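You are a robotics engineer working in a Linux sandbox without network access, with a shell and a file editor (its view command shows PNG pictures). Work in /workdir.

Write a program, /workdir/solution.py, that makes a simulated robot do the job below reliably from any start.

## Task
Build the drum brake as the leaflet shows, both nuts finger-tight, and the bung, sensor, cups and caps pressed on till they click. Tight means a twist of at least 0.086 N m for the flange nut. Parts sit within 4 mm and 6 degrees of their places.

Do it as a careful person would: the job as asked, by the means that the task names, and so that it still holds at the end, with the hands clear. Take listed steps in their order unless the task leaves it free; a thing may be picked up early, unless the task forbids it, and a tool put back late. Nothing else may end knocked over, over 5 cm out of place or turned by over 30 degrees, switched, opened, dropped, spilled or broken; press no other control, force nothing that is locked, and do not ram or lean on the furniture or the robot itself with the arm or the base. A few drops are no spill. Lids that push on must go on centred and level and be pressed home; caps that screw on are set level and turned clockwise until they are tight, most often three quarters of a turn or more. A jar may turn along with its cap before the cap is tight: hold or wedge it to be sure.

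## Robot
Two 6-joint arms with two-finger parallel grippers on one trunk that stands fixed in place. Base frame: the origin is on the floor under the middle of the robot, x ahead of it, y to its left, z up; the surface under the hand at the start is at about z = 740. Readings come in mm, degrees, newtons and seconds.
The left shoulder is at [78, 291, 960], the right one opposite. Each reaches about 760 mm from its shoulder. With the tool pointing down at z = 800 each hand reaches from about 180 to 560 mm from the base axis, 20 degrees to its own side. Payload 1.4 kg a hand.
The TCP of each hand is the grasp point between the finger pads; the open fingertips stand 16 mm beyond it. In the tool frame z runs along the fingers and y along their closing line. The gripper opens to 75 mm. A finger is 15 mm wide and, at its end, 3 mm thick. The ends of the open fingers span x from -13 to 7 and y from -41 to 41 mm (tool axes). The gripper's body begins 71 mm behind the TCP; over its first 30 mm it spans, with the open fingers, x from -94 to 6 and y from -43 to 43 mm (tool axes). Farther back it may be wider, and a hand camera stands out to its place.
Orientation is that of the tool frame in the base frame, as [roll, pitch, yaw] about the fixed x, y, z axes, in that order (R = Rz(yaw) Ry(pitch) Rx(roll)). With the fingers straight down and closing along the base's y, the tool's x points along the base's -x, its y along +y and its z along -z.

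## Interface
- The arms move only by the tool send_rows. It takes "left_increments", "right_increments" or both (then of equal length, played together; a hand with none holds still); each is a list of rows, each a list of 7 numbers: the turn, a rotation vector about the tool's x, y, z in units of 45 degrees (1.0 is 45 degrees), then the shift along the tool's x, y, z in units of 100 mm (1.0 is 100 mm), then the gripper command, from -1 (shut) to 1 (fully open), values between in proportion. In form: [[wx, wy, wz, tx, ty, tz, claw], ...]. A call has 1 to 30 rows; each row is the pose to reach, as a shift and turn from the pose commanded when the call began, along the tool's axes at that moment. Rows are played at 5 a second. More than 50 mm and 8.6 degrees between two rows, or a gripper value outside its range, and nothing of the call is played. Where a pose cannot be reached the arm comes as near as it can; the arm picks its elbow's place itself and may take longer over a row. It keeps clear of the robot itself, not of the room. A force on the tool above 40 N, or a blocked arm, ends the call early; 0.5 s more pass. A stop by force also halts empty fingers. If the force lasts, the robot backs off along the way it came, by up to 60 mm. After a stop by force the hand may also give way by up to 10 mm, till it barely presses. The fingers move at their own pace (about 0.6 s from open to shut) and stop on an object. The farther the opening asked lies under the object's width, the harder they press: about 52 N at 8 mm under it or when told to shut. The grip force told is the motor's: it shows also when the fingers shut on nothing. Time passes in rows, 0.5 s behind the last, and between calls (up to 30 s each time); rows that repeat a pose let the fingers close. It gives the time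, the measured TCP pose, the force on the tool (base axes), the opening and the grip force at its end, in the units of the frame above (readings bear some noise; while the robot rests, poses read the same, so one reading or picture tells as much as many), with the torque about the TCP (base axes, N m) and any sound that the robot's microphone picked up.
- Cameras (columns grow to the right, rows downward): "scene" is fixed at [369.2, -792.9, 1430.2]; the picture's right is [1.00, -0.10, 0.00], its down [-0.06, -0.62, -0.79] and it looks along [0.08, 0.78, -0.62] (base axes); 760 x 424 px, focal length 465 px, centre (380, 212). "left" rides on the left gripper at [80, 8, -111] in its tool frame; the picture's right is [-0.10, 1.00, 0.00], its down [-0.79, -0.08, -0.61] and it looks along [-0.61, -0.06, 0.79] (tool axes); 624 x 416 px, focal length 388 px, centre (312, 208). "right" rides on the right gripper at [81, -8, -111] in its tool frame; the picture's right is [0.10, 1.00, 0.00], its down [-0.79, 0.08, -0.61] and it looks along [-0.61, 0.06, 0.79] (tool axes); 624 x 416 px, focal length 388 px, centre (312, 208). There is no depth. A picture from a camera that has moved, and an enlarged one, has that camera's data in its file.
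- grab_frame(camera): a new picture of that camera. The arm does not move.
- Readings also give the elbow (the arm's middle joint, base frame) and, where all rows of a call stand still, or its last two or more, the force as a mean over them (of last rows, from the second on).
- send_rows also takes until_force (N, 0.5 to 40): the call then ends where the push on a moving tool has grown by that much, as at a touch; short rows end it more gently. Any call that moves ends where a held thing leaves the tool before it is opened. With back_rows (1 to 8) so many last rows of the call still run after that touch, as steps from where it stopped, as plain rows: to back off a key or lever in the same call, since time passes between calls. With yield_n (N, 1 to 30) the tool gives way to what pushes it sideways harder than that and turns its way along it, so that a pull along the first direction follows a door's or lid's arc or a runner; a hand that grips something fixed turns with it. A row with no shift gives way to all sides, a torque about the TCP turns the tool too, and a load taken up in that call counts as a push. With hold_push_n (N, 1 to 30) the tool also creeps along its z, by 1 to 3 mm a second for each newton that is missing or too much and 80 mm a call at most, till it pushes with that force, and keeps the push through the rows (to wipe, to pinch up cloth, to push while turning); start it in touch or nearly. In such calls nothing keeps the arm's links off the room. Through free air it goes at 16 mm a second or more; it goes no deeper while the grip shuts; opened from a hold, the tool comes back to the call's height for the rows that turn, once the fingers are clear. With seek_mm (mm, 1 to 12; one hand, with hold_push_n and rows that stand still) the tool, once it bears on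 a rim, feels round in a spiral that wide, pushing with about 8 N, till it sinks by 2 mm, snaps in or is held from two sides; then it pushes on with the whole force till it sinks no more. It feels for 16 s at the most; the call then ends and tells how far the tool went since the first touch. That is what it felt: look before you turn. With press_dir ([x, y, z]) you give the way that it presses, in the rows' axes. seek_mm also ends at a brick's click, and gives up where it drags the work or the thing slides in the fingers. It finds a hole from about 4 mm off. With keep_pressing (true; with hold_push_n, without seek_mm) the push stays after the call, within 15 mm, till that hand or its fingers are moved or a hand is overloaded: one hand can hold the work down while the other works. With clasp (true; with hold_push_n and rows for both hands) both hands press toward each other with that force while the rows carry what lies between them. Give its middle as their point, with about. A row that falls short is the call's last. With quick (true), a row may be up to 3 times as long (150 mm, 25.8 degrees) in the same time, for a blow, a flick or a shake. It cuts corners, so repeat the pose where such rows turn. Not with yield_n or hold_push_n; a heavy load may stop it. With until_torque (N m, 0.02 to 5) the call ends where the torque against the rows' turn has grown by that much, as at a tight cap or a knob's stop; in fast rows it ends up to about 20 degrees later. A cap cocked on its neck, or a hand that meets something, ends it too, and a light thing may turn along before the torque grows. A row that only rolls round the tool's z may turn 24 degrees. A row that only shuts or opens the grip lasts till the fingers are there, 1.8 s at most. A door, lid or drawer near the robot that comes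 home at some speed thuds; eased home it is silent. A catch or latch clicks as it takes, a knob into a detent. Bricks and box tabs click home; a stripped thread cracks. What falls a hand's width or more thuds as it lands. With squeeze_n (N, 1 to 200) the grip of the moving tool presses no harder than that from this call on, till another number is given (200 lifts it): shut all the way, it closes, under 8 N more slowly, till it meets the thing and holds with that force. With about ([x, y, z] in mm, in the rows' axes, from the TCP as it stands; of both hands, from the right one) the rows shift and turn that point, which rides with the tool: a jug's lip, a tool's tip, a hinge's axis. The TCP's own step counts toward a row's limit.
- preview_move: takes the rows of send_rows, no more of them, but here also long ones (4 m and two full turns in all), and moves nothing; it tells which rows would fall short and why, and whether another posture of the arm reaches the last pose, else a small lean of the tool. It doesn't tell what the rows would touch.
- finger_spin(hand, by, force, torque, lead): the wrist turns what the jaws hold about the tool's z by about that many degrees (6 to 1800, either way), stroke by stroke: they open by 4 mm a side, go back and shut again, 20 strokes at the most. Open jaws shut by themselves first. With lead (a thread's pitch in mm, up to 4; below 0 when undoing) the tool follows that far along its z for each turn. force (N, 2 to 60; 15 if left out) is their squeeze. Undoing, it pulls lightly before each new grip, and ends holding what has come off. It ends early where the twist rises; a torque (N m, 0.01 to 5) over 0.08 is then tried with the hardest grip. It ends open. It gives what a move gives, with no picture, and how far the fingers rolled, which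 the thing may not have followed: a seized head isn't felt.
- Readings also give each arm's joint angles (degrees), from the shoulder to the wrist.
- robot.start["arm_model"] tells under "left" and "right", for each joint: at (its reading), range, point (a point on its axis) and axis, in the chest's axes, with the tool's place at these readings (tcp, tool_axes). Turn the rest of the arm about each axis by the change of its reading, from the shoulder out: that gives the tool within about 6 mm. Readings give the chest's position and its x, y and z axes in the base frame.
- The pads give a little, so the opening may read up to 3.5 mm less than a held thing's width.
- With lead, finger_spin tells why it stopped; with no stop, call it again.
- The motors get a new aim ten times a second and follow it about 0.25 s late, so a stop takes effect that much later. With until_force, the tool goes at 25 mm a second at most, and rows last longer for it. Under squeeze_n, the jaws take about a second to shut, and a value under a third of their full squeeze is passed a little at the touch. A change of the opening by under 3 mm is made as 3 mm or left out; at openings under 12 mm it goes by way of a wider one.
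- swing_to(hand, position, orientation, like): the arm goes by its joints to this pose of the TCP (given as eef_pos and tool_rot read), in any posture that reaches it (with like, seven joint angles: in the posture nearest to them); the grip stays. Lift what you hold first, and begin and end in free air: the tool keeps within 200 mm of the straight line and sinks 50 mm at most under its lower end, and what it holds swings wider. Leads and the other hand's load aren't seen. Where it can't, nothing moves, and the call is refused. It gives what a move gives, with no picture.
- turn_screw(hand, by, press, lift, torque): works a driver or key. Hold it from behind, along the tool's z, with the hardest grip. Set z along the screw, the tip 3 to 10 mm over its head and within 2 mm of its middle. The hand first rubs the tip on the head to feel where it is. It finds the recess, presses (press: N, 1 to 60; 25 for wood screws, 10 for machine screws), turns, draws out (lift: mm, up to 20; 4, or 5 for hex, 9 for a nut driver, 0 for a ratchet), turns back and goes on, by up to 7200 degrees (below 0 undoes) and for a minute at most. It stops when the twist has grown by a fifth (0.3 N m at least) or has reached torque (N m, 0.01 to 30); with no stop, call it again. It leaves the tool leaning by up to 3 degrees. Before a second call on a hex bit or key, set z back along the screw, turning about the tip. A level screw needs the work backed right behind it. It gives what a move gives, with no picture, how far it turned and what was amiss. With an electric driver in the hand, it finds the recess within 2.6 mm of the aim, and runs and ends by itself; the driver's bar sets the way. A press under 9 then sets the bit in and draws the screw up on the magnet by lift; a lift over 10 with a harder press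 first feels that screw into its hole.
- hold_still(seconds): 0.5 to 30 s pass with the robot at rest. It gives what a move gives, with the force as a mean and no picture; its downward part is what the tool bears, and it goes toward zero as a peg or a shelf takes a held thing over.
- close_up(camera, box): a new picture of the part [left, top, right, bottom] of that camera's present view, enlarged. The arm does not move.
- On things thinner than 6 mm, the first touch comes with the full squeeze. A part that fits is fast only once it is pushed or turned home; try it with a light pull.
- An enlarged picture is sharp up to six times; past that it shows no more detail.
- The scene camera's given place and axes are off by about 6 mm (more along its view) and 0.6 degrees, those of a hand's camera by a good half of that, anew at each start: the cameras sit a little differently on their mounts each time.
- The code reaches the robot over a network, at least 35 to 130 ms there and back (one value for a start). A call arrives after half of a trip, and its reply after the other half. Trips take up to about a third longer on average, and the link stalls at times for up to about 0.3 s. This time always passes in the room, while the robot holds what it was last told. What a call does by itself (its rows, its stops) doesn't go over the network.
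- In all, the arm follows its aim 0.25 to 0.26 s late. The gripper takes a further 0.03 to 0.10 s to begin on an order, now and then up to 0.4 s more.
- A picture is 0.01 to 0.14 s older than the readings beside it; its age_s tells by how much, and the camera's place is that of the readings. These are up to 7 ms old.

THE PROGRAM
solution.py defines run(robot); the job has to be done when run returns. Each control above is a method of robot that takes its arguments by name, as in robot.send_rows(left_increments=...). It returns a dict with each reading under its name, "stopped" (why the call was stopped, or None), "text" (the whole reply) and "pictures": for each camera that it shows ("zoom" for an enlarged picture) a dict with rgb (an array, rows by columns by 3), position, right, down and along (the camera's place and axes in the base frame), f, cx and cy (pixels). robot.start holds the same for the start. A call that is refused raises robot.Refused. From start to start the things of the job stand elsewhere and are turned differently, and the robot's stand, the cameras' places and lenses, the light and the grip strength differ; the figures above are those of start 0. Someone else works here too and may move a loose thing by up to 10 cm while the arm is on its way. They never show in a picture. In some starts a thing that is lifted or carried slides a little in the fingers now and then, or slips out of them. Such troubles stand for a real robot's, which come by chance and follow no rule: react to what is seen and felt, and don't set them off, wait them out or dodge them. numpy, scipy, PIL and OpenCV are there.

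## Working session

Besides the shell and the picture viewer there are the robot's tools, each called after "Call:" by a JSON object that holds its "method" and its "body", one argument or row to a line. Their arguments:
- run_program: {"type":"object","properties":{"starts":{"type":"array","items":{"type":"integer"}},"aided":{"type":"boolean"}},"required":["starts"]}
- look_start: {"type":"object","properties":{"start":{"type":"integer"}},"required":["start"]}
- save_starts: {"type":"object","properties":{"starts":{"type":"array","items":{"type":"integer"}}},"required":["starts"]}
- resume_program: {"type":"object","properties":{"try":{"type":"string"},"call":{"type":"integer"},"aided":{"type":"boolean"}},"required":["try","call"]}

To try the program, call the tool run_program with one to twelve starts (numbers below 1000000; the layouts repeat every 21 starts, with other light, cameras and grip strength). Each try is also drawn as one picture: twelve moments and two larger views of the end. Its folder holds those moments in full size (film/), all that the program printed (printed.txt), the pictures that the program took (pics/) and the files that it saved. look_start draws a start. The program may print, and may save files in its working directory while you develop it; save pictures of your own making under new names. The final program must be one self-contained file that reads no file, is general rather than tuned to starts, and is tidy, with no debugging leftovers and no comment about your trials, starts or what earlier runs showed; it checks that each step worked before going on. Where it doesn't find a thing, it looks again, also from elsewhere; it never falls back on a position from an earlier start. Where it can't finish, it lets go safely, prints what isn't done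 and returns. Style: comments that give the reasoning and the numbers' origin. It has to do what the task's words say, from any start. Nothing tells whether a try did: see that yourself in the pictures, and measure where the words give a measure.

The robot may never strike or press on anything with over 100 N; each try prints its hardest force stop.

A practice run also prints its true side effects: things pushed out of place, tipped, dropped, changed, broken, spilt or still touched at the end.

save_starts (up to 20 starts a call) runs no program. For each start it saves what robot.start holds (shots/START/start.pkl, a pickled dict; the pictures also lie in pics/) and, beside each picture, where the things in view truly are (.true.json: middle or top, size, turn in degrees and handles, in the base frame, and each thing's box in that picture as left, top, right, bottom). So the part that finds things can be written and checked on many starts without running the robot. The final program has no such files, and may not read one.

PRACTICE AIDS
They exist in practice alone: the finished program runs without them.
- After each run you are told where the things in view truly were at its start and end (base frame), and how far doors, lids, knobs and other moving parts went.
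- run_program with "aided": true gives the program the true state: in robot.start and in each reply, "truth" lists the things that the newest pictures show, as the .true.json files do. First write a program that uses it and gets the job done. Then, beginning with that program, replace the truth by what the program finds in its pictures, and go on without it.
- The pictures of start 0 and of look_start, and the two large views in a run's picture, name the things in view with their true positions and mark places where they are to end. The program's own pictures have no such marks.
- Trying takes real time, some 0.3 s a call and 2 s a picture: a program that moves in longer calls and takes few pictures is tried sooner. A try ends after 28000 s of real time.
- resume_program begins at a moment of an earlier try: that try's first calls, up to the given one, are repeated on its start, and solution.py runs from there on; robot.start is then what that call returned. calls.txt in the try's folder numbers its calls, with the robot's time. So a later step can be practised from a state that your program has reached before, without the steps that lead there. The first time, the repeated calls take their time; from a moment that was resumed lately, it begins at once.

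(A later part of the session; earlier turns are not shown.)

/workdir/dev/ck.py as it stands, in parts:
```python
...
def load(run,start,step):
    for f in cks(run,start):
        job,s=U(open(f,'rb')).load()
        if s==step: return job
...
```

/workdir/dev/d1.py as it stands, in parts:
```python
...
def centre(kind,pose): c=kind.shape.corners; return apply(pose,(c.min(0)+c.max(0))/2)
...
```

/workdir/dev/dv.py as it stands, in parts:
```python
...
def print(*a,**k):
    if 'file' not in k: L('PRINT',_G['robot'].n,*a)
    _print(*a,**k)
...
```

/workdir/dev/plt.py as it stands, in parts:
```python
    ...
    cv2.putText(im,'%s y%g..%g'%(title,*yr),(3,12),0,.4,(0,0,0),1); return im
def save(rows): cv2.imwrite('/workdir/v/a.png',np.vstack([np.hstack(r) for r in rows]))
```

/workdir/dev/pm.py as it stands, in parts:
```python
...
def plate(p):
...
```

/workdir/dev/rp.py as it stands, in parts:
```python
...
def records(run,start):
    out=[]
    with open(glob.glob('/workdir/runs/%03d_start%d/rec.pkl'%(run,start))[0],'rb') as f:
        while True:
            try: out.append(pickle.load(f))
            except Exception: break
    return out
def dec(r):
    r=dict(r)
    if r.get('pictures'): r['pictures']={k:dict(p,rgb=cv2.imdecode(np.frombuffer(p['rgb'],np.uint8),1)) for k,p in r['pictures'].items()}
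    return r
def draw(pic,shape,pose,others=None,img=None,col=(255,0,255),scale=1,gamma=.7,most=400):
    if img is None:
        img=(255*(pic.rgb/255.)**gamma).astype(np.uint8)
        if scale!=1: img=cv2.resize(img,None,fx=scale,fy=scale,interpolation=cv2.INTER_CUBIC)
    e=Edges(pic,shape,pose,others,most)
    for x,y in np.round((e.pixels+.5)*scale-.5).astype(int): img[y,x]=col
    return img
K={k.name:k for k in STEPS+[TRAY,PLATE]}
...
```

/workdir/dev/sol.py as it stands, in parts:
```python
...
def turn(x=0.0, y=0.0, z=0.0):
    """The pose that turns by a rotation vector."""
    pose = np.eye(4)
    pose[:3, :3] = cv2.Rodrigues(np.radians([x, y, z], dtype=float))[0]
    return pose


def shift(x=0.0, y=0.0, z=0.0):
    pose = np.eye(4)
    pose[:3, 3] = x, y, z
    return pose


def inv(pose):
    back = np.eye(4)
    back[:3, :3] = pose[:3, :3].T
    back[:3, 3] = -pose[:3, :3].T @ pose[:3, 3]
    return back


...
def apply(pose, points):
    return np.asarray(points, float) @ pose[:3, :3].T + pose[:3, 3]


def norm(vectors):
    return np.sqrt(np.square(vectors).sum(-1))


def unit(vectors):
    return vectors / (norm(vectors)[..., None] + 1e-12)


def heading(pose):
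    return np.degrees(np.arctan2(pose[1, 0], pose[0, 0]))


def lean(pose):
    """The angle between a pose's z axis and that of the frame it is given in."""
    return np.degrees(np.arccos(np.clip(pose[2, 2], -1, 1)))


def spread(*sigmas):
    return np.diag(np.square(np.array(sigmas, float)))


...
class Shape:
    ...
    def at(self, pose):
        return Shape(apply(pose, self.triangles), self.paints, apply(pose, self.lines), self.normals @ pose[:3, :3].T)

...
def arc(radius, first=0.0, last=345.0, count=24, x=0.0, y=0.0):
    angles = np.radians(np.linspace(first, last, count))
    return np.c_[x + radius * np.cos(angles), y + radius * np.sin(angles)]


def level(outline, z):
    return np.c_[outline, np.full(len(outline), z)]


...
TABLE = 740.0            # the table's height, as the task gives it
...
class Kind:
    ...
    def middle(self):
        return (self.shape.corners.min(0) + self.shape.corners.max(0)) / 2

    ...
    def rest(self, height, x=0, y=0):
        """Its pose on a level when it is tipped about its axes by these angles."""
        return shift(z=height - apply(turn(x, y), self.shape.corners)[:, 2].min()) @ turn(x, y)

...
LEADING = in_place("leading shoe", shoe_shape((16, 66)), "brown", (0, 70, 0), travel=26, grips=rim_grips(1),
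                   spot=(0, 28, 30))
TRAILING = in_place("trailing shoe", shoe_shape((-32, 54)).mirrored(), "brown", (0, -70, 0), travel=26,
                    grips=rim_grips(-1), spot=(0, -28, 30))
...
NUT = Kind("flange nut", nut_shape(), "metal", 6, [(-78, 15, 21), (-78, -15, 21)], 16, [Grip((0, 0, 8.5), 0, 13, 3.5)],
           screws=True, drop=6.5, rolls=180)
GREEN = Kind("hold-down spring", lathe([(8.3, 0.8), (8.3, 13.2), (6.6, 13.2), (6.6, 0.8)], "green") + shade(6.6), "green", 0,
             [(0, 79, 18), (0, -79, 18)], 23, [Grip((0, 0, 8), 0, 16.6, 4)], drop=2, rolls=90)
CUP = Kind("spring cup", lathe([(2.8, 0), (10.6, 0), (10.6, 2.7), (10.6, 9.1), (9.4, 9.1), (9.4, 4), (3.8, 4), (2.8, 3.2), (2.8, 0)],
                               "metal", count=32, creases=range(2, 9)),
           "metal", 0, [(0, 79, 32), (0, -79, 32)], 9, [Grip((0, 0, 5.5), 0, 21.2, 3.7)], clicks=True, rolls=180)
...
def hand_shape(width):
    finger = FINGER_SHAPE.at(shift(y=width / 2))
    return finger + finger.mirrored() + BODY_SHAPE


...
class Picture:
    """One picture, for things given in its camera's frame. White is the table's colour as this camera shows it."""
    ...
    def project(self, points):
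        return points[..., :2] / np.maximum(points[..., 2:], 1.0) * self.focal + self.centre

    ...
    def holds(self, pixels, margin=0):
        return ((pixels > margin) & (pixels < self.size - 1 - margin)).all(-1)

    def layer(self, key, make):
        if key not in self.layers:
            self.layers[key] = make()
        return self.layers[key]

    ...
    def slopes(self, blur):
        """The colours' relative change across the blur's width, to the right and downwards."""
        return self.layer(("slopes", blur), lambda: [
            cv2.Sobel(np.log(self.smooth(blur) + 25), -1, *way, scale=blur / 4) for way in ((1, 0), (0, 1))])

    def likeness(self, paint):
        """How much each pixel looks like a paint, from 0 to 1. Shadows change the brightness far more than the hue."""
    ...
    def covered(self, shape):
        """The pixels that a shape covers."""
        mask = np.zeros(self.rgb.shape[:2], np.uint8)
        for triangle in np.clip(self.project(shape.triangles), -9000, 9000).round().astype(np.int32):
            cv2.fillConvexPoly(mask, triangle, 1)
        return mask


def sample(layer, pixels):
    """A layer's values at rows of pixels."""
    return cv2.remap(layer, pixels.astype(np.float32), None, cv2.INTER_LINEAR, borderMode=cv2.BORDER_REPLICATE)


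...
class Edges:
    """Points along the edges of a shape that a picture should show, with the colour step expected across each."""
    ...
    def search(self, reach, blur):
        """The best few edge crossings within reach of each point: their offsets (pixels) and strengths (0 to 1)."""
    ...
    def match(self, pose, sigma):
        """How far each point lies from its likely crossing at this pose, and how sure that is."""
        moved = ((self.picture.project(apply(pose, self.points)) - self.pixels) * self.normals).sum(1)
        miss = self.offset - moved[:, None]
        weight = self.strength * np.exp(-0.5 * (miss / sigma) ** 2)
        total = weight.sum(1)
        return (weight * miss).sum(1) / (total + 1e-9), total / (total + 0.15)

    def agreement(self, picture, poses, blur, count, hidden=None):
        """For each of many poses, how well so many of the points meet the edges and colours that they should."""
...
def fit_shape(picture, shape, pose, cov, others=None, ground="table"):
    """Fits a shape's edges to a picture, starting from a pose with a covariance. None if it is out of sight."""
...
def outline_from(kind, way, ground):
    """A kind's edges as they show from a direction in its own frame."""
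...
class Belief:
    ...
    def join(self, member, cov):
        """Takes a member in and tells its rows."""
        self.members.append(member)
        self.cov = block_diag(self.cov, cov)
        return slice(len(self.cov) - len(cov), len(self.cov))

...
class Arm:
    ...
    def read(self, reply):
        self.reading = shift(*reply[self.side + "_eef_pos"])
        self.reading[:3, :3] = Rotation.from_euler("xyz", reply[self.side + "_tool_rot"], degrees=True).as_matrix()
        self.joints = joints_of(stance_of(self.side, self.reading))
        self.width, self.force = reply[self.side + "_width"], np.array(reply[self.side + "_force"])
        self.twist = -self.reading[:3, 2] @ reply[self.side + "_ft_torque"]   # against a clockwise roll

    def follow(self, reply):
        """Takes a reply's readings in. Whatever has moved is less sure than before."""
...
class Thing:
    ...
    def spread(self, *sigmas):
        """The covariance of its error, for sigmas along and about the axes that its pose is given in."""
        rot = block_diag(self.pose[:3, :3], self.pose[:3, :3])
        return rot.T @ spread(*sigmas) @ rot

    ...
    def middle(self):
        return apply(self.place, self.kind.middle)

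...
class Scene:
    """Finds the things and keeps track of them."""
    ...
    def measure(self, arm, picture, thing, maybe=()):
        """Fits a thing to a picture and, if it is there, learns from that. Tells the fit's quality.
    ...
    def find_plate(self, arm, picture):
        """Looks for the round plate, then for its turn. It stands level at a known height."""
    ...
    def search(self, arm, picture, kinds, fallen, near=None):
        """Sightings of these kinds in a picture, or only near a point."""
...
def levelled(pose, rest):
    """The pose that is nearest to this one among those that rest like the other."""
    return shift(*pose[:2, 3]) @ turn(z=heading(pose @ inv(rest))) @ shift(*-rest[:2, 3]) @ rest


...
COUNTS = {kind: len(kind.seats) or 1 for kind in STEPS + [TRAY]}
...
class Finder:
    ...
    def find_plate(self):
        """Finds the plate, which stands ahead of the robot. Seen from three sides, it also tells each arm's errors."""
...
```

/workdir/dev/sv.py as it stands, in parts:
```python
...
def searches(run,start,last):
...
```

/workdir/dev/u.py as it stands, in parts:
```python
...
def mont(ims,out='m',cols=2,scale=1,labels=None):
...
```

```bash
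cd /workdir/dev; cat > fnd.py <<'E'
"""fnd.py RUN START..: survey results against the saved truth"""
import sys,glob,re,json,numpy as np
NAME={'wheel speed sensor':'sensor','yellow inspection bung':'bung','anchor block':'anchor block','wheel cylinder':'wheel cylinder','leading brake shoe':'leading shoe','trailing brake shoe':'trailing shoe','anchor cover plate':'cover plate','flange nut':'flange nut','green hold-down spring':'hold-down spring','spring cup':'spring cup','adjuster pawl':'pawl','handbrake lever':'handbrake lever','adjuster strut':'strut','red return spring':'red spring','blue return spring':'blue spring','teal pivot cap':'pivot cap','ribbed parts rest':'tray'}
def truth(s):
    T={}
    for f in glob.glob('/workdir/shots/%d/pics/*.true.json'%(s%21)):
        j=json.load(open(f)); j=j if isinstance(j,list) else j.get('things',j)
        for t in j:
            if t['name'] in NAME: c=t.get('centre') or t.get('middle'); T[(t['name'],round(c[0]/3),round(c[1]/3))]=(NAME[t['name']],np.array(c))
    return list(T.values())
if __name__=='__main__':
  for s in sys.argv[2:]:
    T=truth(int(s)); line=''; n=0
    for l in open('/workdir/runs/%03d_start%s/log.txt'%(int(sys.argv[1]),s)):
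        if l.startswith('====='): break
        m=re.match(r'FOUND (.*?) \[(.*?)\].*score (\S+)',l)
        if m:
            n+=1; p=np.array(m[2].split(),float); d=[np.hypot(*(p-c)[:2]) for k,c in T if k==m[1]]
            tag='' if d and min(d)<25 else '?(%d,%d)'%(p[0],p[1])
            if tag or float(m[3])<.66: line+=' | %s %s%s'%(m[1],m[3],tag)
    print(s,n,line)
E
python3 fnd.py 34 13 14 15 16 18 19
```

```text
13 21  | pivot cap 0.84?(378,-144) | flange nut 0.84?(321,106) | bung 0.84?(514,281) | sensor 0.70?(341,-44) | tray 0.56?(610,397) | handbrake lever 0.58 | strut 0.46 | trailing shoe 0.40?(565,-117)
14 21  | flange nut 1.00?(397,-69) | bung 0.93?(406,446) | sensor 0.75?(387,6) | pivot cap 0.74?(516,-283) | strut 0.60 | tray 0.61?(537,399) | trailing shoe 0.59 | cover plate 0.59
15 21  | pivot cap 0.88?(345,-198) | flange nut 0.96?(394,167) | bung 0.84?(354,429) | sensor 0.74?(407,119) | strut 0.58 | handbrake lever 0.64 | tray 0.56?(582,392)
16 21  | flange nut 0.95?(326,21) | bung 0.87?(490,471) | pivot cap 0.86?(447,-215) | sensor 0.77?(359,-76) | handbrake lever 0.61 | strut 0.53 | cover plate 0.53 | tray 0.48?(530,349)
18 21  | bung 0.80?(457,395) | flange nut 0.68?(406,143) | pivot cap 0.75?(352,-160) | sensor 0.64?(389,-77) | spring cup 0.59 | spring cup 0.57?(434,322) | pawl 0.58 | handbrake lever 0.58 | trailing shoe 0.50 | strut 0.46 | tray 0.52?(618,390)
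19 21  | pivot cap 0.85?(358,-212) | bung 0.90?(392,411) | sensor 0.81?(352,-77) | wheel cylinder 0.65 | flange nut 0.72?(358,125) | trailing shoe 0.57 | tray 0.49?(561,419)
```

```bash
cd /workdir/dev; cat > t.py <<'E'
import sv,sys,glob,re,time
for a in sys.argv[1:]:
    run,s=map(int,a.split(':'))
    last=int(re.search(r'ckpt call (\d+)',open('/workdir/runs/%03d_start%d/log.txt'%(run,s)).read())[1])
    t=time.time(); o=sv.searches(run,s,last+1); print(a,len(o),'%.0f'%(time.time()-t),flush=True)
E
(python3 t.py 34:13 34:14 34:15 34:16 34:18 34:19 31:1 31:2 31:3 > /tmp/a.txt 2>&1 &); python3 t.py 31:4 31:10 31:17 30:0 30:5 30:6 30:7 30:8 30:9 30:11 30:12 2>&1 | grep -v "^Not\|^Stop"; cat /tmp/a.txt | grep -v "^Not\|^Stop"
```

```text
31:4 36 43
31:10 36 60
31:17 26 79
Traceback (most recent call last):
  File "/workdir/dev/t.py", line 5, in <module>
    t=time.time(); o=sv.searches(run,s,last+1); print(a,len(o),'%.0f'%(time.time()-t),flush=True)
                     ~~~~~~~~~~~^^^^^^^^^^^^^^
  File "/workdir/dev/sv.py", line 25, in searches
    try: m.run(rb)
         ~~~~~^^^^
  File "s", line 1814, in run
  File "s", line 1762, in g
  File "s", line 1467, in survey
  File "/workdir/dev/sv.py", line 22, in g
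    out.append(dict(i=rb.i,side=arm.side,camera=arm.camera,white=arm.white,mount=arm.mount,width=arm.width,plate=s.plate.pose,kinds=[k.name for k in kinds],found=[(x.kind.name,x.place,x.score) for x in r]))
                                                                                                                                     ^^^^^^
AttributeError: 'tuple' object has no attribute 'name'
34:13 20 37
34:14 26 46
34:15 32 45
34:16 22 37
```

```bash
cd /workdir/dev; cat > sw.py <<'E'
"""sw.py RUN:START..: searches a recorded survey with the current sol.py; saves all sightings"""
from rp import *
import sys,re
def walk(run,s):
    R=records(run,s); last=int(re.search(r'ckpt call (\d+)',open('/workdir/runs/%03d_start%d/log.txt'%(run,s)).read())[1])
    class Rb: start=dec(R[0][2])
    sc=Scene(Rb); n=0
    for i,(name,k,r) in enumerate(R[1:last+1],1):
        if name=='send_rows': sc.arms['right_increments' in k].follow(r); continue
        arm=sc.arms[k['camera']=='right']; pic=Picture(list(dec(r)['pictures'].values())[0],arm.white)
        if name=='grab_frame':
            if sc.plate is None: sc.find_plate(arm,pic)
            if sc.plate is None: continue
            sc.measure(arm,pic,sc.plate); n+=1
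        if n>6: yield sc,arm,i,name,pic
if __name__=='__main__':
  for a in sys.argv[1:]:
    run,s=map(int,a.split(':')); out=[]; t=time.time()
    for sc,arm,i,name,pic in walk(run,s):
        kinds=[k for k in COUNTS if k not in (NUT,CUP)] if name=='grab_frame' else [NUT,GREEN,CUP]
        out.append(dict(i=i,side=arm.side,camera=arm.camera,white=arm.white,mount=arm.mount,width=arm.width,plate=sc.plate.pose,found=[(x.kind.name,x.place,x.score) for x in sc.search(arm,pic,kinds,False)]))
    pickle.dump(out,open('/tmp/sw_%d_%d.pkl'%(run,s),'wb')); print(a,len(out),'%.0f'%(time.time()-t),flush=True)
E
sleep 100; cat /tmp/a.txt | grep -v "^Not\|^Stop"; (timeout 560 python3 sw.py 30:0 30:5 30:6 30:7 > /tmp/b.txt 2>&1 &); timeout 450 python3 sw.py 30:8 30:9 30:11 30:12; cat /tmp/b.txt
```

```text
34:13 20 37
34:14 26 46
34:15 32 45
34:16 22 37
34:18 36 64
34:19 20 39Traceback (most recent call last):
  File "/workdir/dev/sw.py", line 19, in <module>
    for sc,arm,i,name,pic in walk(run,s):
                             ~~~~^^^^^^^
  File "/workdir/dev/sw.py", line 5, in walk
    R=records(run,s); last=int(re.search(r'ckpt call (\d+)',open('/workdir/runs/%03d_start%d/log.txt'%(run,s)).read())[1])
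                               ~~~~~~~~~~~~~~~~~~~~~~~~~~~~~~~~~~~~~~~~~~~~~~~~~~~~~~~~~~~~~~~~~~~~~~~~~~~~~~~~~~~~~~~^^^
TypeError: 'NoneType' object is not subscriptable
```

```bash
cd /workdir/dev; ps aux | grep python | grep -v grep | cut -c1-150; ls /tmp/srch_* /tmp/sw_* 2>/dev/null| tr '\n' ' '; cat /tmp/a.txt /tmp/b.txt| tail -8
```

```text
agent     3066  0.0  0.0   7696  3212 ?        S    15:04   0:00 timeout 560 python3 sw.py 30:0 30:5 30:6 30:7
/tmp/srch_31_1.pkl /tmp/srch_31_10.pkl /tmp/srch_31_17.pkl /tmp/srch_31_4.pkl /tmp/srch_34_13.pkl /tmp/srch_34_14.pkl /tmp/srch_34_15.pkl /tmp/srch_34_16.pkl /tmp/srch_34_18.pkl /tmp/srch_34_19.pkl 34:13 20 37
34:14 26 46
34:15 32 45
34:16 22 37
34:18 36 64
34:19 20 39
31:1 36 40
```

```bash
cd /workdir/dev; cat > ds.py <<'E'
"""labelled candidates from the surveys"""
from rp import *
import fnd,re
def data():
    for f in sorted(glob.glob('/tmp/srch_*.pkl')+glob.glob('/tmp/sw_*.pkl')):
        run,s=map(int,re.findall(r'\d+',f)); R=records(run,s); O=pickle.load(open(f,'rb')); T=fnd.truth(s)
        # what the saved truth lacks: the best sightings
        for k,n in COUNTS.items():
            C=sorted([(sc,apply(p,k.middle)) for o in O for nm,p,sc in o['found'] if nm==k.name],key=lambda x:-x[0])
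            for sc,m in C:
                if sum(t[0]==k.name for t in T)<n and not any(norm((t[1]-m)[:2])<25 for t in T if t[0]==k.name or k.size<20): T.append((k.name,m))
        for o in O:
            pic=Picture(next(iter(dec(R[o['i']][2])['pictures'].values())),o['white'])
            hand=hand_shape(round(o['width'],1)).at(inv(o['mount']))
            for nm,p,sc in o['found']:
                k=K[nm]; d=min([norm((t[1]-apply(p,k.middle))[:2]) for t in T if t[0]==nm] or [99])
                yield dict(run=run,s=s,i=o['i'],kind=k,place=p,score=sc,pic=pic,hand=hand,camera=o['camera'],d=d,plate=o['plate'])
def crop(c,size=110):
    px=c['pic'].project(apply(inv(c['camera'])@c['place'],c['kind'].shape.corners)); m=px.mean(0); h=max(np.ptp(px,axis=0).max()*.9,20)
    return cv2.warpAffine(c['pic'].rgb,np.array([[1,0,h-m[0]],[0,1,h-m[1]]])*size/(2*h),(size,size))
E
cat > t.py <<'E'
from ds import *
D=list(data())
import collections
for k in COUNTS:
    best=collections.defaultdict(float); fb=collections.defaultdict(float)
    for c in D:
        if c['kind'] is k:
            if c['d']<18: key=c['s'],tuple(np.round(c['place'][:2,3]/60)) if COUNTS[k]>1 else 0
            if c['d']>25: fb[c['s']]=max(fb[c['s']],c['score'])
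    T=collections.defaultdict(list)
    for c in D:
        if c['kind'] is k and c['d']<18:
            for g in T[c['s']]:
                if norm(g[0]-c['place'][:3,3])<30: g[1]=max(g[1],c['score']); break
            else: T[c['s']].append([c['place'][:3,3],c['score']])
    t=sorted((round(g[1],2),s) for s in T for g in T[s])
    print('%-17s'%k.name,'true low',' '.join('%.2f(%d)'%x for x in t[:5]),' false high',' '.join('%.2f(%d)'%(v,s) for s,v in sorted(fb.items(),key=lambda x:-x[1])[:5]))
E
sleep 200; python3 t.py
```

```text
sensor            true low 0.20(3) 0.23(10) 0.26(0) 0.34(15) 0.48(10)  false high 0.32(18) 0.30(17) 0.25(2) 0.19(3) 0.19(10)
bung              true low 0.76(5) 0.78(2) 0.80(18) 0.83(4) 0.84(13)  false high 0.50(0) 0.20(3) 0.04(1)
anchor block      true low 0.73(1) 0.74(10) 0.75(14) 0.81(0) 0.81(4)  false high 0.48(18) 0.47(5) 0.42(4) 0.40(10) 0.37(14)
wheel cylinder    true low 0.65(19) 0.66(13) 0.67(16) 0.69(3) 0.70(2)  false high 0.45(16) 0.44(3) 0.35(17) 0.34(5) 0.33(4)
leading shoe      true low 0.61(18) 0.67(10) 0.68(4) 0.69(5) 0.70(15)  false high 0.78(17) 0.74(2) 0.72(1) 0.64(5) 0.64(0)
trailing shoe     true low 0.38(13) 0.41(18) 0.50(3) 0.56(10) 0.57(19)  false high 0.75(17) 0.74(1) 0.69(19) 0.65(15) 0.64(2)
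cover plate       true low 0.53(16) 0.57(4) 0.59(5) 0.59(14) 0.70(13)  false high 0.31(17) 0.26(3) 0.23(16) 0.21(14) 0.21(4)
flange nut        true low 0.62(3) 0.68(18) 0.72(10) 0.72(19) 0.82(3)  false high 0.75(17) 0.68(14) 0.66(15) 0.63(0) 0.61(3)
hold-down spring  true low 0.64(3) 0.70(18) 0.73(18) 0.73(19) 0.74(2)  false high 0.46(15) 0.29(16) 0.26(18) 0.20(3)
spring cup        true low 0.55(10) 0.55(18) 0.58(1) 0.58(3) 0.58(5)  false high 0.69(3) 0.67(4) 0.67(1) 0.67(18) 0.66(14)
pawl              true low 0.07(15) 0.11(17) 0.15(19) 0.58(18) 0.64(3)  false high 0.27(10) 0.26(2) 0.26(4) 0.26(14) 0.23(17)
handbrake lever   true low 0.55(0) 0.56(2) 0.56(4) 0.58(13) 0.58(18)  false high 0.44(14) 0.39(4) 0.35(19) 0.31(15) 0.29(17)
strut             true low 0.45(4) 0.46(13) 0.46(18) 0.47(10) 0.48(0)  false high 0.30(17) 0.28(0) 0.25(2) 0.25(19) 0.24(4)
red spring        true low 0.37(16) 0.61(3) 0.68(10) 0.70(18) 0.73(4)  false high 0.58(10) 0.39(19) 0.37(5) 0.27(17) 0.25(13)
blue spring       true low 0.57(3) 0.67(18) 0.68(4) 0.70(14) 0.71(1)  false high 0.27(18) 0.26(14) 0.26(0) 0.25(4) 0.24(16)
pivot cap         true low 0.70(3) 0.70(3) 0.71(10) 0.71(17) 0.74(14)  false high 0.47(5) 0.36(0) 0.35(14) 0.34(19) 0.29(3)
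tray              true low 0.48(16) 0.49(19) 0.52(4) 0.52(18) 0.53(0)  false high 0.56(15) 0.43(19) 0.35(4) 0.31(0) 0.30(14)
```

```bash
cd /workdir/dev; cat > t.py <<'E'
from ds import *
D=[c for c in data() if c['kind'] in (CUP,NUT)]
rows=[]
for k in (CUP,NUT):
    tr=sorted([c for c in D if c['kind'] is k and c['d']<18],key=lambda c:c['score']); fa=sorted([c for c in D if c['kind'] is k and c['d']>25],key=lambda c:-c['score'])
    print(k.name,len(tr),len(fa))
    for L in (tr[::max(len(tr)//24,1)][:24],fa[:24]):
        ims=[]
        for c in L:
            im=crop(c,104).copy(); cv2.putText(im,'%d %.2f'%(c['s'],c['score']),(2,11),0,.38,(255,0,255),1); ims.append(im)
        rows+=[np.hstack(ims[:12]),np.hstack(ims[12:24])]
cv2.imwrite('/workdir/v/a.png',np.vstack(rows)[...,::-1])
E
python3 t.py
```

```text
spring cup 61 708
flange nut 107 492
```

View /workdir/v/a.png

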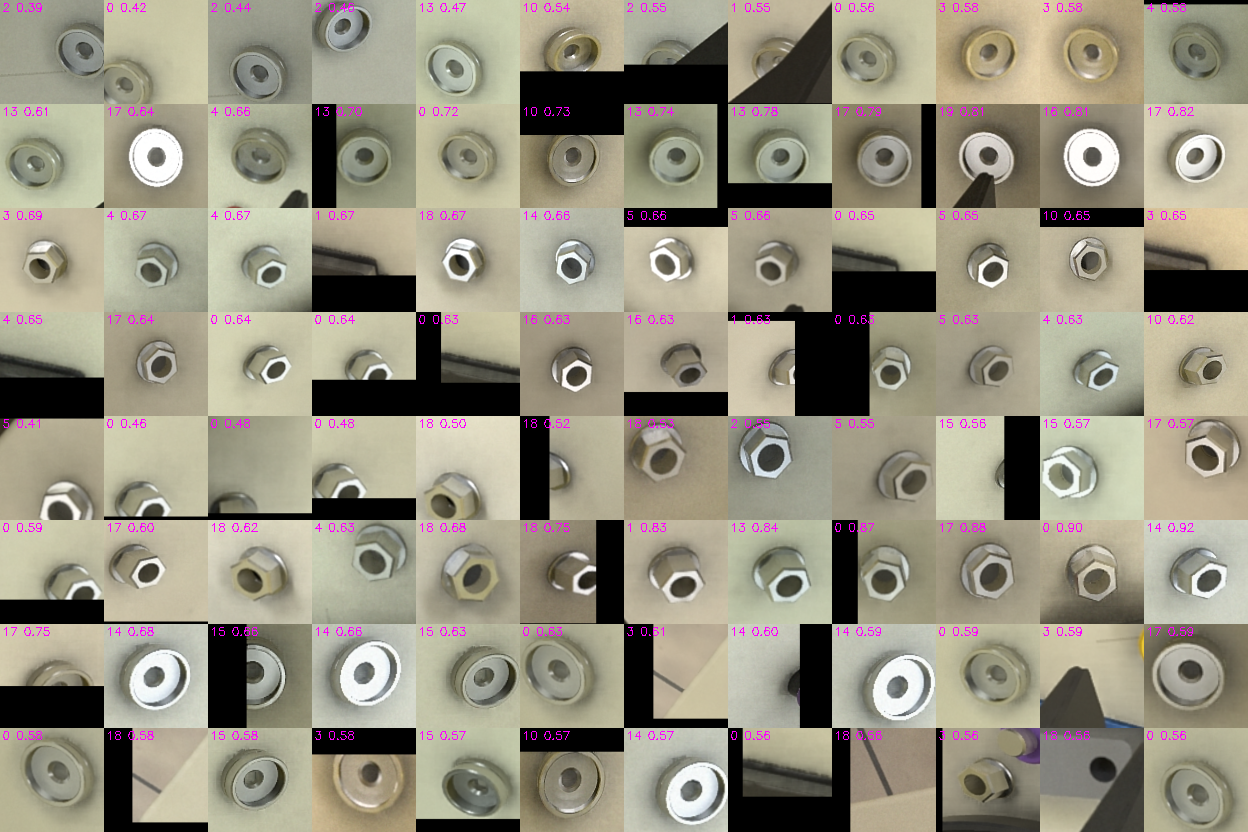

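```bash
cd /workdir/dev; cat > t.py <<'E'
from ds import *
import collections
D=[c for c in data() if c['kind'] in (CUP,NUT)]
TR=collections.defaultdict(list)
for c in D:
    if c['d']<18: TR[c['s']].append(c)
F=[]
for c in D:
    pic=c['pic']; pose=inv(c['camera'])@c['place']; k=c['kind']
    f=fit_shape(pic,k.shape,pose,spread(1,1,1.5,.7,.7,1.5),c['hand'])
    if not f: continue
    e=Edges(pic,k.shape,f.pose,c['hand'],200)
    if len(e)<12: continue
    px=pic.project(apply(f.pose,k.shape.corners)); hid=pic.layer('hid',lambda:pic.covered(c['hand']))
    share=(pic.holds(px)&(sample(hid,px[None])[0]==0)).mean()
    ways=e.normals; r,d=(sample(l,e.pixels[None])[0] for l in pic.slopes(1.0))
    ac=norm(r*ways[:,:1]+d*ways[:,1:]); al=norm(r*ways[:,1:]-d*ways[:,:1])
    # ring of table round it
    ring=pic.project(apply(f.pose,level(arc(k.size+7),4))); ok=pic.holds(ring)&(sample(hid,ring[None])[0]==0)
    tab=sample(pic.likeness('table'),ring[None])[0][ok]
    other=min([norm((t['place']-c['place'])[:2,3]) for t in TR[c['s']] if t['kind'] is not k] or [99])
    F.append(dict(s=c['s'],k=k.name,d=c['d'],other=other,score=c['score'],q=f.quality,share=share,ac=ac,al=al,tab=tab.mean() if len(tab) else 0,place=c['place'][:2,3],ag=e.agreement(pic,f.pose[None],1.0,200)[0]))
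pickle.dump(F,open('/tmp/F.pkl','wb'))
E
python3 t.py; cat > t1.py <<'E'
import pickle,numpy as np,collections
F=pickle.load(open('/tmp/F.pkl','rb'))
def sat(f,c,w): s=f['ac']-w*f['al']; return np.maximum(s/(np.abs(s)+c),-.2).mean()
def sat2(f,c,w): s=f['ac']-w*f['al']; return (s/(np.abs(s)+c)).mean()
def cos2(f,c): return ((f['ac']**2-f['al']**2)/(f['ac']**2+f['al']**2+c*c)).mean()
V={'old':lambda f:f['score'],'old*share':lambda f:f['score']*f['share'],'q*share':lambda f:f['q']*f['share']}
for c in (.12,.05,.02): V['sat%.2f'%c]=lambda f,c=c:sat(f,c,.7)*f['share']
for c in (.05,.02): V['sat2 %.2f'%c]=lambda f,c=c:sat2(f,c,1)*f['share']
for c in (.08,.04,.02): V['cos2 %.2f'%c]=lambda f,c=c:cos2(f,c)*f['share']
V['cos2+tab']=lambda f:(cos2(f,.03)+.2*f['tab'])*f['share']
V['old+cos2']=lambda f:(f['score']+cos2(f,.03))/2*f['share']
for k in ('spring cup','flange nut'):
  for n,v in V.items():
    T=collections.defaultdict(list); fb=collections.defaultdict(float); ob=collections.defaultdict(float)
    for f in F:
        if f['k']!=k: continue
        x=v(f)
        if f['d']<18:
            for g in T[f['s']]:
                if np.hypot(*(g[0]-f['place']))<30: g[1]=max(g[1],x); break
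            else: T[f['s']].append([f['place'],x])
        elif f['d']>25:
            t=ob if f['other']<15 else fb; t[f['s']]=max(t[f['s']],x)
    t=sorted(g[1] for s in T for g in T[s])
    print(k[-3:],'%-10s'%n,'true',np.round(t[:5],2),'med %.2f'%np.median(t),'false',np.round(sorted(fb.values())[::-1][:4],2),'other metal',np.round(sorted(ob.values())[::-1][:3],2))
E
python3 t1.py
```

```text
bash:  3156 Killed                     python3 t.py
Traceback (most recent call last):
  File "/workdir/dev/t1.py", line 2, in <module>
    F=pickle.load(open('/tmp/F.pkl','rb'))
                  ~~~~^^^^^^^^^^^^^^^^^^^
FileNotFoundError: [Errno 2] No such file or directory: '/tmp/F.pkl'
```

```bash
cd /workdir/dev; sed -i 's/^for c in D:\n    pic=/X/' t.py; python3 - <<'E'
s=open('t.py').read()
s=s.replace("F=[]\nfor c in D:\n","F=[]; prev=None\nfor c in D:\n    if prev is not None and prev is not c['pic']: prev.layers={}\n    prev=c['pic']\n")
open('t.py','w').write(s)
E
python3 t.py; python3 t1.py
```

```text
cup old        true [0.55 0.55 0.58 0.58 0.58] med 0.80 false [0.67 0.65 0.65 0.65] other metal [0.69 0.67 0.67]
cup old*share  true [0.51 0.55 0.55 0.55 0.56] med 0.79 false [0.6  0.6  0.57 0.57] other metal [0.69 0.67 0.67]
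cup q*share    true [0.49 0.59 0.62 0.64 0.66] med 0.71 false [0.58 0.57 0.54 0.52] other metal [0.5  0.48 0.48]
cup sat0.12    true [0.39 0.41 0.43 0.45 0.46] med 0.53 false [0.5  0.5  0.47 0.46] other metal [0.34 0.34 0.33]
cup sat0.05    true [0.48 0.56 0.58 0.6  0.61] med 0.66 false [0.66 0.65 0.64 0.63] other metal [0.5  0.5  0.49]
cup sat0.02    true [0.55 0.69 0.71 0.71 0.72] med 0.78 false [0.79 0.78 0.78 0.77] other metal [0.66 0.65 0.64]
cup sat2 0.05  true [0.44 0.48 0.5  0.53 0.54] med 0.63 false [0.61 0.6  0.59 0.59] other metal [0.45 0.42 0.41]
cup sat2 0.02  true [0.5  0.57 0.6  0.63 0.64] med 0.73 false [0.73 0.72 0.72 0.72] other metal [0.61 0.55 0.55]
cup cos2 0.08  true [0.43 0.45 0.49 0.52 0.53] med 0.62 false [0.57 0.56 0.56 0.55] other metal [0.36 0.34 0.34]
cup cos2 0.04  true [0.47 0.54 0.58 0.6  0.62] med 0.70 false [0.69 0.68 0.68 0.65] other metal [0.52 0.48 0.47]
cup cos2 0.02  true [0.49 0.57 0.63 0.64 0.65] med 0.74 false [0.76 0.75 0.73 0.69] other metal [0.64 0.58 0.58]
cup cos2+tab   true [0.54 0.7  0.72 0.8  0.8 ] med 0.87 false [0.91 0.89 0.87 0.83] other metal [0.74 0.72 0.71]
cup old+cos2   true [0.49 0.55 0.59 0.59 0.6 ] med 0.75 false [0.66 0.66 0.62 0.61] other metal [0.61 0.61 0.59]
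nut old        true [0.62 0.68 0.72 0.72 0.82] med 0.90 false [0.61 0.6  0.58 0.56] other metal [0.75 0.68 0.66]
nut old*share  true [0.5  0.51 0.68 0.72 0.82] med 0.90 false [0.57 0.56 0.55 0.54] other metal [0.68 0.63 0.63]
nut q*share    true [0.16 0.44 0.73 0.73 0.75] med 0.80 false [0.73 0.58 0.53 0.53] other metal [0.56 0.55 0.52]
nut sat0.12    true [0.18 0.29 0.51 0.51 0.52] med 0.61 false [0.46 0.43 0.43 0.42] other metal [0.41 0.41 0.38]
nut sat0.05    true [0.23 0.37 0.66 0.67 0.67] med 0.75 false [0.61 0.59 0.51 0.5 ] other metal [0.51 0.5  0.5 ]
nut sat0.02    true [0.29 0.44 0.76 0.78 0.79] med 0.83 false [0.74 0.73 0.58 0.56] other metal [0.63 0.61 0.59]
nut sat2 0.05  true [0.16 0.26 0.59 0.6  0.61] med 0.69 false [0.53 0.52 0.45 0.41] other metal [0.4  0.39 0.37]
nut sat2 0.02  true [0.19 0.28 0.67 0.67 0.7 ] med 0.76 false [0.63 0.63 0.48 0.43] other metal [0.48 0.47 0.45]
nut cos2 0.08  true [0.13 0.27 0.61 0.61 0.62] med 0.70 false [0.5  0.47 0.43 0.42] other metal [0.37 0.35 0.34]
nut cos2 0.04  true [0.14 0.28 0.66 0.67 0.67] med 0.75 false [0.59 0.55 0.44 0.42] other metal [0.4  0.4  0.39]
nut cos2 0.02  true [0.16 0.29 0.68 0.68 0.69] med 0.77 false [0.64 0.6  0.44 0.41] other metal [0.45 0.43 0.41]
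nut cos2+tab   true [0.27 0.41 0.84 0.84 0.85] med 0.93 false [0.77 0.71 0.62 0.59] other metal [0.6  0.59 0.58]
nut old+cos2   true [0.33 0.39 0.7  0.72 0.75] med 0.83 false [0.59 0.51 0.49 0.46] other metal [0.53 0.52 0.52]
```

```bash
cd /workdir/dev; python3 - <<'E'
s=open('t.py').read()
s=s.replace("F.append(dict(","im=draw(pic,k.shape,f.pose,c['hand'],gamma=1,most=60); c2=dict(c,pic=Picture(dict(rgb=im,f=pic.focal,cx=pic.centre[0]+.5,cy=pic.centre[1]+.5),None))\n    F.append(dict(im=crop(c2,104),n=len(e),")
open('t.py','w').write(s)
E
python3 t.py; cat > t2.py <<'E'
exec(open('t1.py').read().split("for k in ('spring")[0])
import cv2
v=V['cos2+tab']; rows=[]
for k in ('spring cup','flange nut'):
    T=[]
    fa=sorted([f for f in F if f['k']==k and f['d']>25 and f['other']>15],key=lambda f:-v(f))[:24]
    T=collections.defaultdict(list)
    for f in F:
        if f['k']==k and f['d']<18:
            for g in T[f['s']]:
                if np.hypot(*(g[0]['place']-f['place']))<30: g[0]=max(g[0],f,key=v); break
            else: T[f['s']].append([f])
    tr=sorted([g[0] for s in T for g in T[s]],key=v)[:12]
    ims=[]
    for f in tr+fa:
        im=f['im'].copy(); cv2.putText(im,'%d %.2f t%.1f'%(f['s'],v(f),f['tab']),(2,11),0,.38,(255,0,0),1);cv2.putText(im,'%d,%d'%tuple(f['place']),(2,100),0,.38,(255,0,0),1); ims.append(im)
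    rows+=[np.hstack(ims[i:i+12]) for i in (0,12,24)]
cv2.imwrite('/workdir/v/a.png',np.vstack(rows)[...,::-1])
E
python3 t2.py
```

```text
(no output)
```

View /workdir/v/a.png

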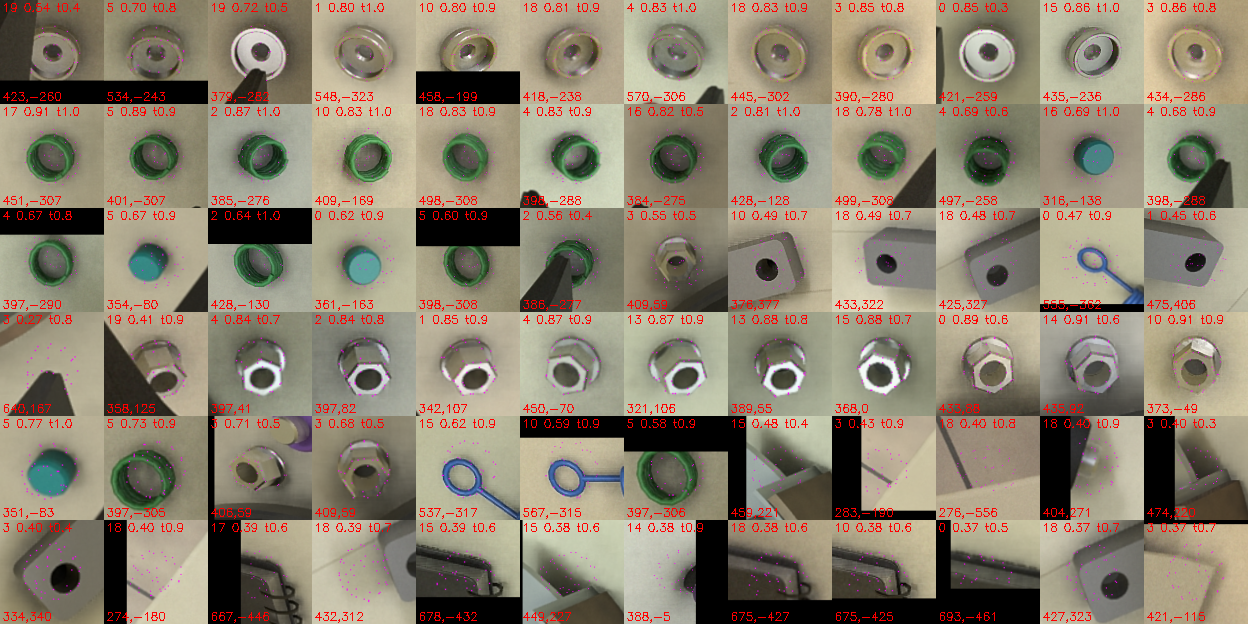

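```bash
cd /workdir/dev; cat > t2.py <<'E'
exec(open('t1.py').read().split("for k in ('spring")[0])
import glob,re
from rp import K,apply
P=collections.defaultdict(list)
for f in glob.glob('/tmp/srch_*.pkl')+glob.glob('/tmp/sw_*.pkl'):
    run,s=map(int,re.findall(r'\d+',f))
    for o in pickle.load(open(f,'rb')):
        P[s]+=[apply(p,K[n].middle)[:2] for n,p,sc in o['found'] if sc>.6 and n in('hold-down spring','pivot cap','bung','sensor')]
P[3].append(np.array([408,59]))
V={'old':lambda f:f['score'],'q*share':lambda f:f['q']*f['share'],'mean q':lambda f:(f['score']+f['q'])/2*f['share'],'min q':lambda f:min(f['score'],f['q'])*f['share'],
'cos2':lambda f:cos2(f,.03)*f['share'],'mean cos':lambda f:(f['score']+cos2(f,.03))/2*f['share'],'mean cos sq':lambda f:(f['score']+cos2(f,.03))/2*f['share']**.5,'mean q sq':lambda f:(f['score']+f['q'])/2*f['share']**.5}
for k in ('spring cup','flange nut'):
  for n,v in V.items():
    T=collections.defaultdict(list); fb=collections.defaultdict(float); ob=collections.defaultdict(float)
    for f in F:
        if f['k']!=k: continue
        x=v(f)
        if f['d']<18:
            for g in T[f['s']]:
                if np.hypot(*(g[0]-f['place']))<30: g[1]=max(g[1],x); break
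            else: T[f['s']].append([f['place'],x])
        elif f['d']>25:
            t=ob if f['other']<15 or min(np.hypot(*(p-f['place'])) for p in P[f['s']])<15 else fb; t[f['s']]=max(t[f['s']],x)
    t=sorted(g[1] for s in T for g in T[s])
    print(k[-3:],'%-11s'%n,'true',np.round(t[:6],2),'med %.2f'%np.median(t),'false',np.round(sorted(fb.values())[::-1][:6],2),'other part',np.round(sorted(ob.values())[::-1][:3],2))
E
python3 t2.py
```

```text
cup old         true [0.55 0.55 0.58 0.58 0.58 0.59] med 0.80 false [0.67 0.65 0.65 0.65 0.59 0.57] other part [0.69 0.67 0.67]
cup q*share     true [0.49 0.59 0.62 0.64 0.66 0.67] med 0.71 false [0.57 0.51 0.47 0.47 0.47 0.46] other part [0.58 0.54 0.52]
cup mean q      true [0.5  0.59 0.6  0.62 0.62 0.63] med 0.75 false [0.52 0.5  0.5  0.49 0.48 0.48] other part [0.57 0.56 0.56]
cup min q       true [0.49 0.55 0.55 0.55 0.56 0.58] med 0.68 false [0.47 0.47 0.47 0.46 0.46 0.45] other part [0.55 0.52 0.5 ]
cup cos2        true [0.48 0.56 0.6  0.62 0.64 0.64] med 0.72 false [0.35 0.34 0.33 0.29 0.29 0.28] other part [0.73 0.72 0.71]
cup mean cos    true [0.49 0.55 0.59 0.59 0.6  0.6 ] med 0.75 false [0.46 0.46 0.42 0.39 0.39 0.37] other part [0.66 0.66 0.62]
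cup mean cos sq true [0.57 0.58 0.59 0.59 0.6  0.63] med 0.75 false [0.46 0.46 0.45 0.42 0.41 0.4 ] other part [0.66 0.66 0.62]
cup mean q sq   true [0.59 0.61 0.62 0.62 0.63 0.64] med 0.75 false [0.52 0.5  0.5  0.49 0.48 0.48] other part [0.57 0.56 0.56]
nut old         true [0.62 0.68 0.72 0.72 0.82 0.83] med 0.90 false [0.61 0.58 0.56 0.56 0.55 0.55] other part [0.75 0.68 0.66]
nut q*share     true [0.16 0.44 0.73 0.73 0.75 0.76] med 0.80 false [0.58 0.56 0.53 0.53 0.52 0.52] other part [0.73 0.56 0.55]
nut mean q      true [0.33 0.47 0.7  0.73 0.79 0.8 ] med 0.85 false [0.54 0.53 0.51 0.5  0.5  0.49] other part [0.63 0.58 0.57]
nut min q       true [0.16 0.44 0.68 0.72 0.73 0.76] med 0.80 false [0.5  0.5  0.49 0.48 0.48 0.48] other part [0.56 0.55 0.5 ]
nut cos2        true [0.15 0.29 0.67 0.68 0.68 0.69] med 0.76 false [0.44 0.42 0.34 0.29 0.29 0.27] other part [0.61 0.57 0.42]
nut mean cos    true [0.33 0.39 0.7  0.72 0.75 0.76] med 0.83 false [0.49 0.46 0.41 0.4  0.4  0.38] other part [0.59 0.53 0.52]
nut mean cos sq true [0.36 0.47 0.7  0.72 0.75 0.76] med 0.83 false [0.49 0.46 0.43 0.42 0.41 0.4 ] other part [0.59 0.53 0.52]
nut mean q sq   true [0.36 0.57 0.7  0.73 0.79 0.8 ] med 0.85 false [0.54 0.53 0.51 0.51 0.5  0.5 ] other part [0.63 0.58 0.57]
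```

```bash
cd /workdir/dev; cat > t.py <<'E'
from ds import *
ims=[];lab=[]
D=[c for c in data() if c['kind'] in (TRAILING,LEADING) and c['s'] in (13,18) and c['place'][1,3]<0]
for s in (13,18):
    for c in sorted([c for c in D if c['s']==s],key=lambda c:-c['score'])[:3]:
        ims.append(draw(c['pic'],c['kind'].shape,inv(c['camera'])@c['place'],c['hand'],most=900)); lab.append('%d %d %s %.2f'%(s,c['i'],c['kind'].name,c['score'])); print(lab[-1],apply(c['place'],c['kind'].middle),heading(c['place']))
u.mont(ims,'a',3,.7,lab)
E
python3 t.py
```

```text
13 24 leading shoe 0.47 [ 564.22 -125.8   756.5 ] -162.81849170187542
13 28 leading shoe 0.43 [ 576.32 -114.94  756.5 ] -166.19814583074282
13 28 trailing shoe 0.40 [ 565.88 -117.6   756.5 ] 10.400818053332815
18 24 trailing shoe 0.50 [ 504.28 -142.97  756.5 ] 5.292228441388154
18 24 leading shoe 0.50 [ 507.83 -142.62  756.5 ] -176.30144148151143
18 32 leading shoe 0.42 [ 497.98 -139.17  756.5 ] 171.63173417493232
```

View /workdir/v/a.png

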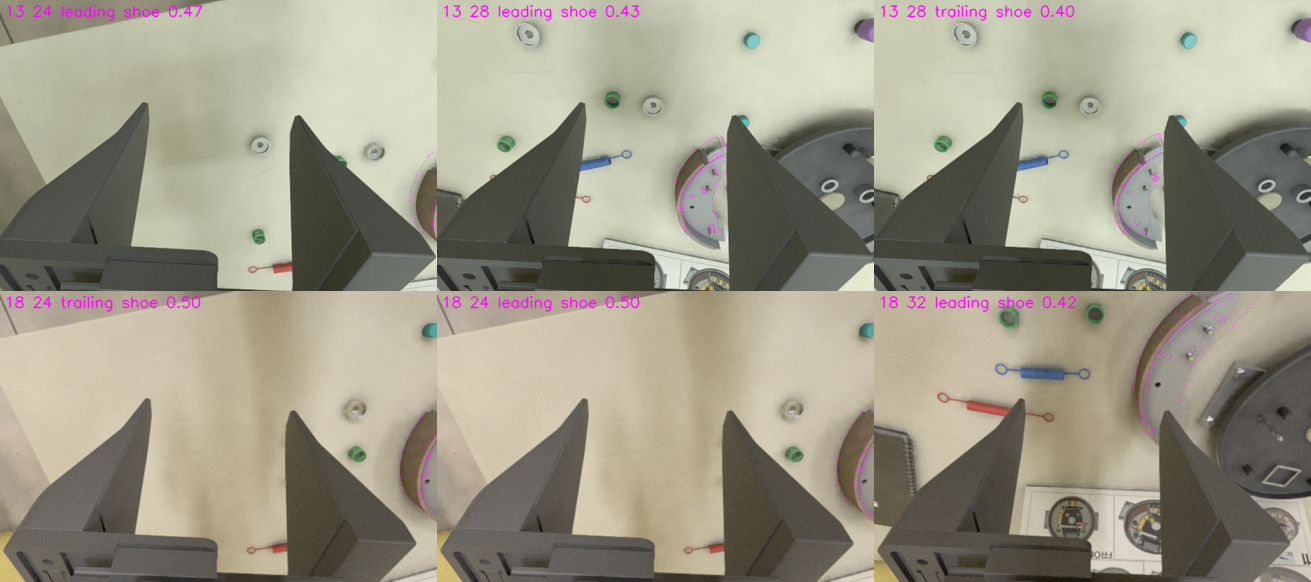

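```bash
cd /workdir/dev; cat > t.py <<'E'
from ds import *
import sol
ims=[]
for s,i,yaw in ((13,28,29),(18,32,14),(18,28,14)):
    O=pickle.load(open('/tmp/srch_34_%d.pkl'%s,'rb')); o=next(o for o in O if o['i']==i); R=records(34,s)
    pic=Picture(next(iter(dec(R[i][2])['pictures'].values())),o['white']); hand=hand_shape(round(o['width'],1)).at(inv(o['mount'])); cam=o['camera']
    c=next(t[1] for t in fnd.truth(s) if t[0]=='trailing shoe'); k=TRAILING
    best=None
    for dy in (-10,0,10):
        p=shift(c[0]-8,c[1]-5,TABLE)@turn(z=yaw+dy)@shift(-k.middle[0],-k.middle[1])
        f=fit_shape(pic,k.shape,inv(cam)@p,spread(10,10,3,1,1,6),hand)
        if best is None or f.quality>best.quality: best=f
    P=cam@best.pose; e=Edges(pic,k.shape,best.pose,hand,200)
    print(s,i,'q %.2f'%best.quality,apply(P,k.middle),heading(P),lean(P),'score %.2f'%e.agreement(pic,best.pose[None],1.0,200)[0],[(n,round(x,2)) for n,p,x in o['found'] if n==k.name])
    hidden=cv2.dilate(pic.covered(hand),np.ones((5,5),np.uint8))
    colour=pic.likeness('brown')*(1-pic.likeness('table'))*(hidden==0); colour=cv2.blur(colour,(19,19))
    spot=pic.project(apply(best.pose,k.spot)).astype(int); print(' colour at spot',colour[spot[1],spot[0]],'rank',(colour[::3,::3]>colour[spot[1],spot[0]]).sum())
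    L=levelled(P,k.rest(TABLE)); ways=np.round(2.5*unit((cam[:3,3]-L[:3,3])@L[:3,:3])).astype(int); ed=outline_from(k,tuple(ways),'table')
    print(' coarse',[ed.agreement(pic,(inv(cam)@x)[None],2,n,hidden)[0].round(2) for x in (P,L) for n in (10,60)],'chosen',[ed.agreement(pic,(inv(cam)@p)[None],2,60,hidden)[0].round(2) for n,p,x in o['found'] if n==k.name])
    im=draw(pic,k.shape,best.pose,hand,most=900); cv2.circle(im,tuple(spot),3,(0,255,0)); ims+=[im,np.dstack([(np.clip(colour*2,0,1)*255).astype(np.uint8)]*3)]
u.mont(ims,'a',2,.8)
E
python3 t.py
```

```text
13 28 q 0.70 [ 587.84 -110.51  755.38] 28.775434681534495 0.38526490405693886 score 0.55 [('trailing shoe', np.float64(0.4)), ('trailing shoe', np.float64(0.22))]
 colour at spot 0.020396855 rank 1347
 coarse [np.float64(0.78), np.float64(0.64), np.float64(0.78), np.float64(0.63)] chosen [np.float64(0.35), np.float64(0.29)]
18 32 q 0.66 [ 517.09 -138.14  756.93] 14.482283748949005 0.3295143256085068 score 0.52 [('trailing shoe', np.float64(0.38)), ('trailing shoe', np.float64(0.25))]
 colour at spot 0.25190544 rank 1171
 coarse [np.float64(0.52), np.float64(0.47), np.float64(0.53), np.float64(0.48)] chosen [np.float64(0.38), np.float64(0.29)]
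18 28 q 0.61 [ 517.09 -138.39  756.33] 14.413695982238538 0.34199132124295367 score 0.43 [('trailing shoe', np.float64(0.41)), ('trailing shoe', np.float64(0.29))]
 colour at spot 0.43792024 rank 169
 coarse [np.float64(0.39), np.float64(0.4), np.float64(0.39), np.float64(0.39)] chosen [np.float64(0.4), np.float64(0.21)]
```

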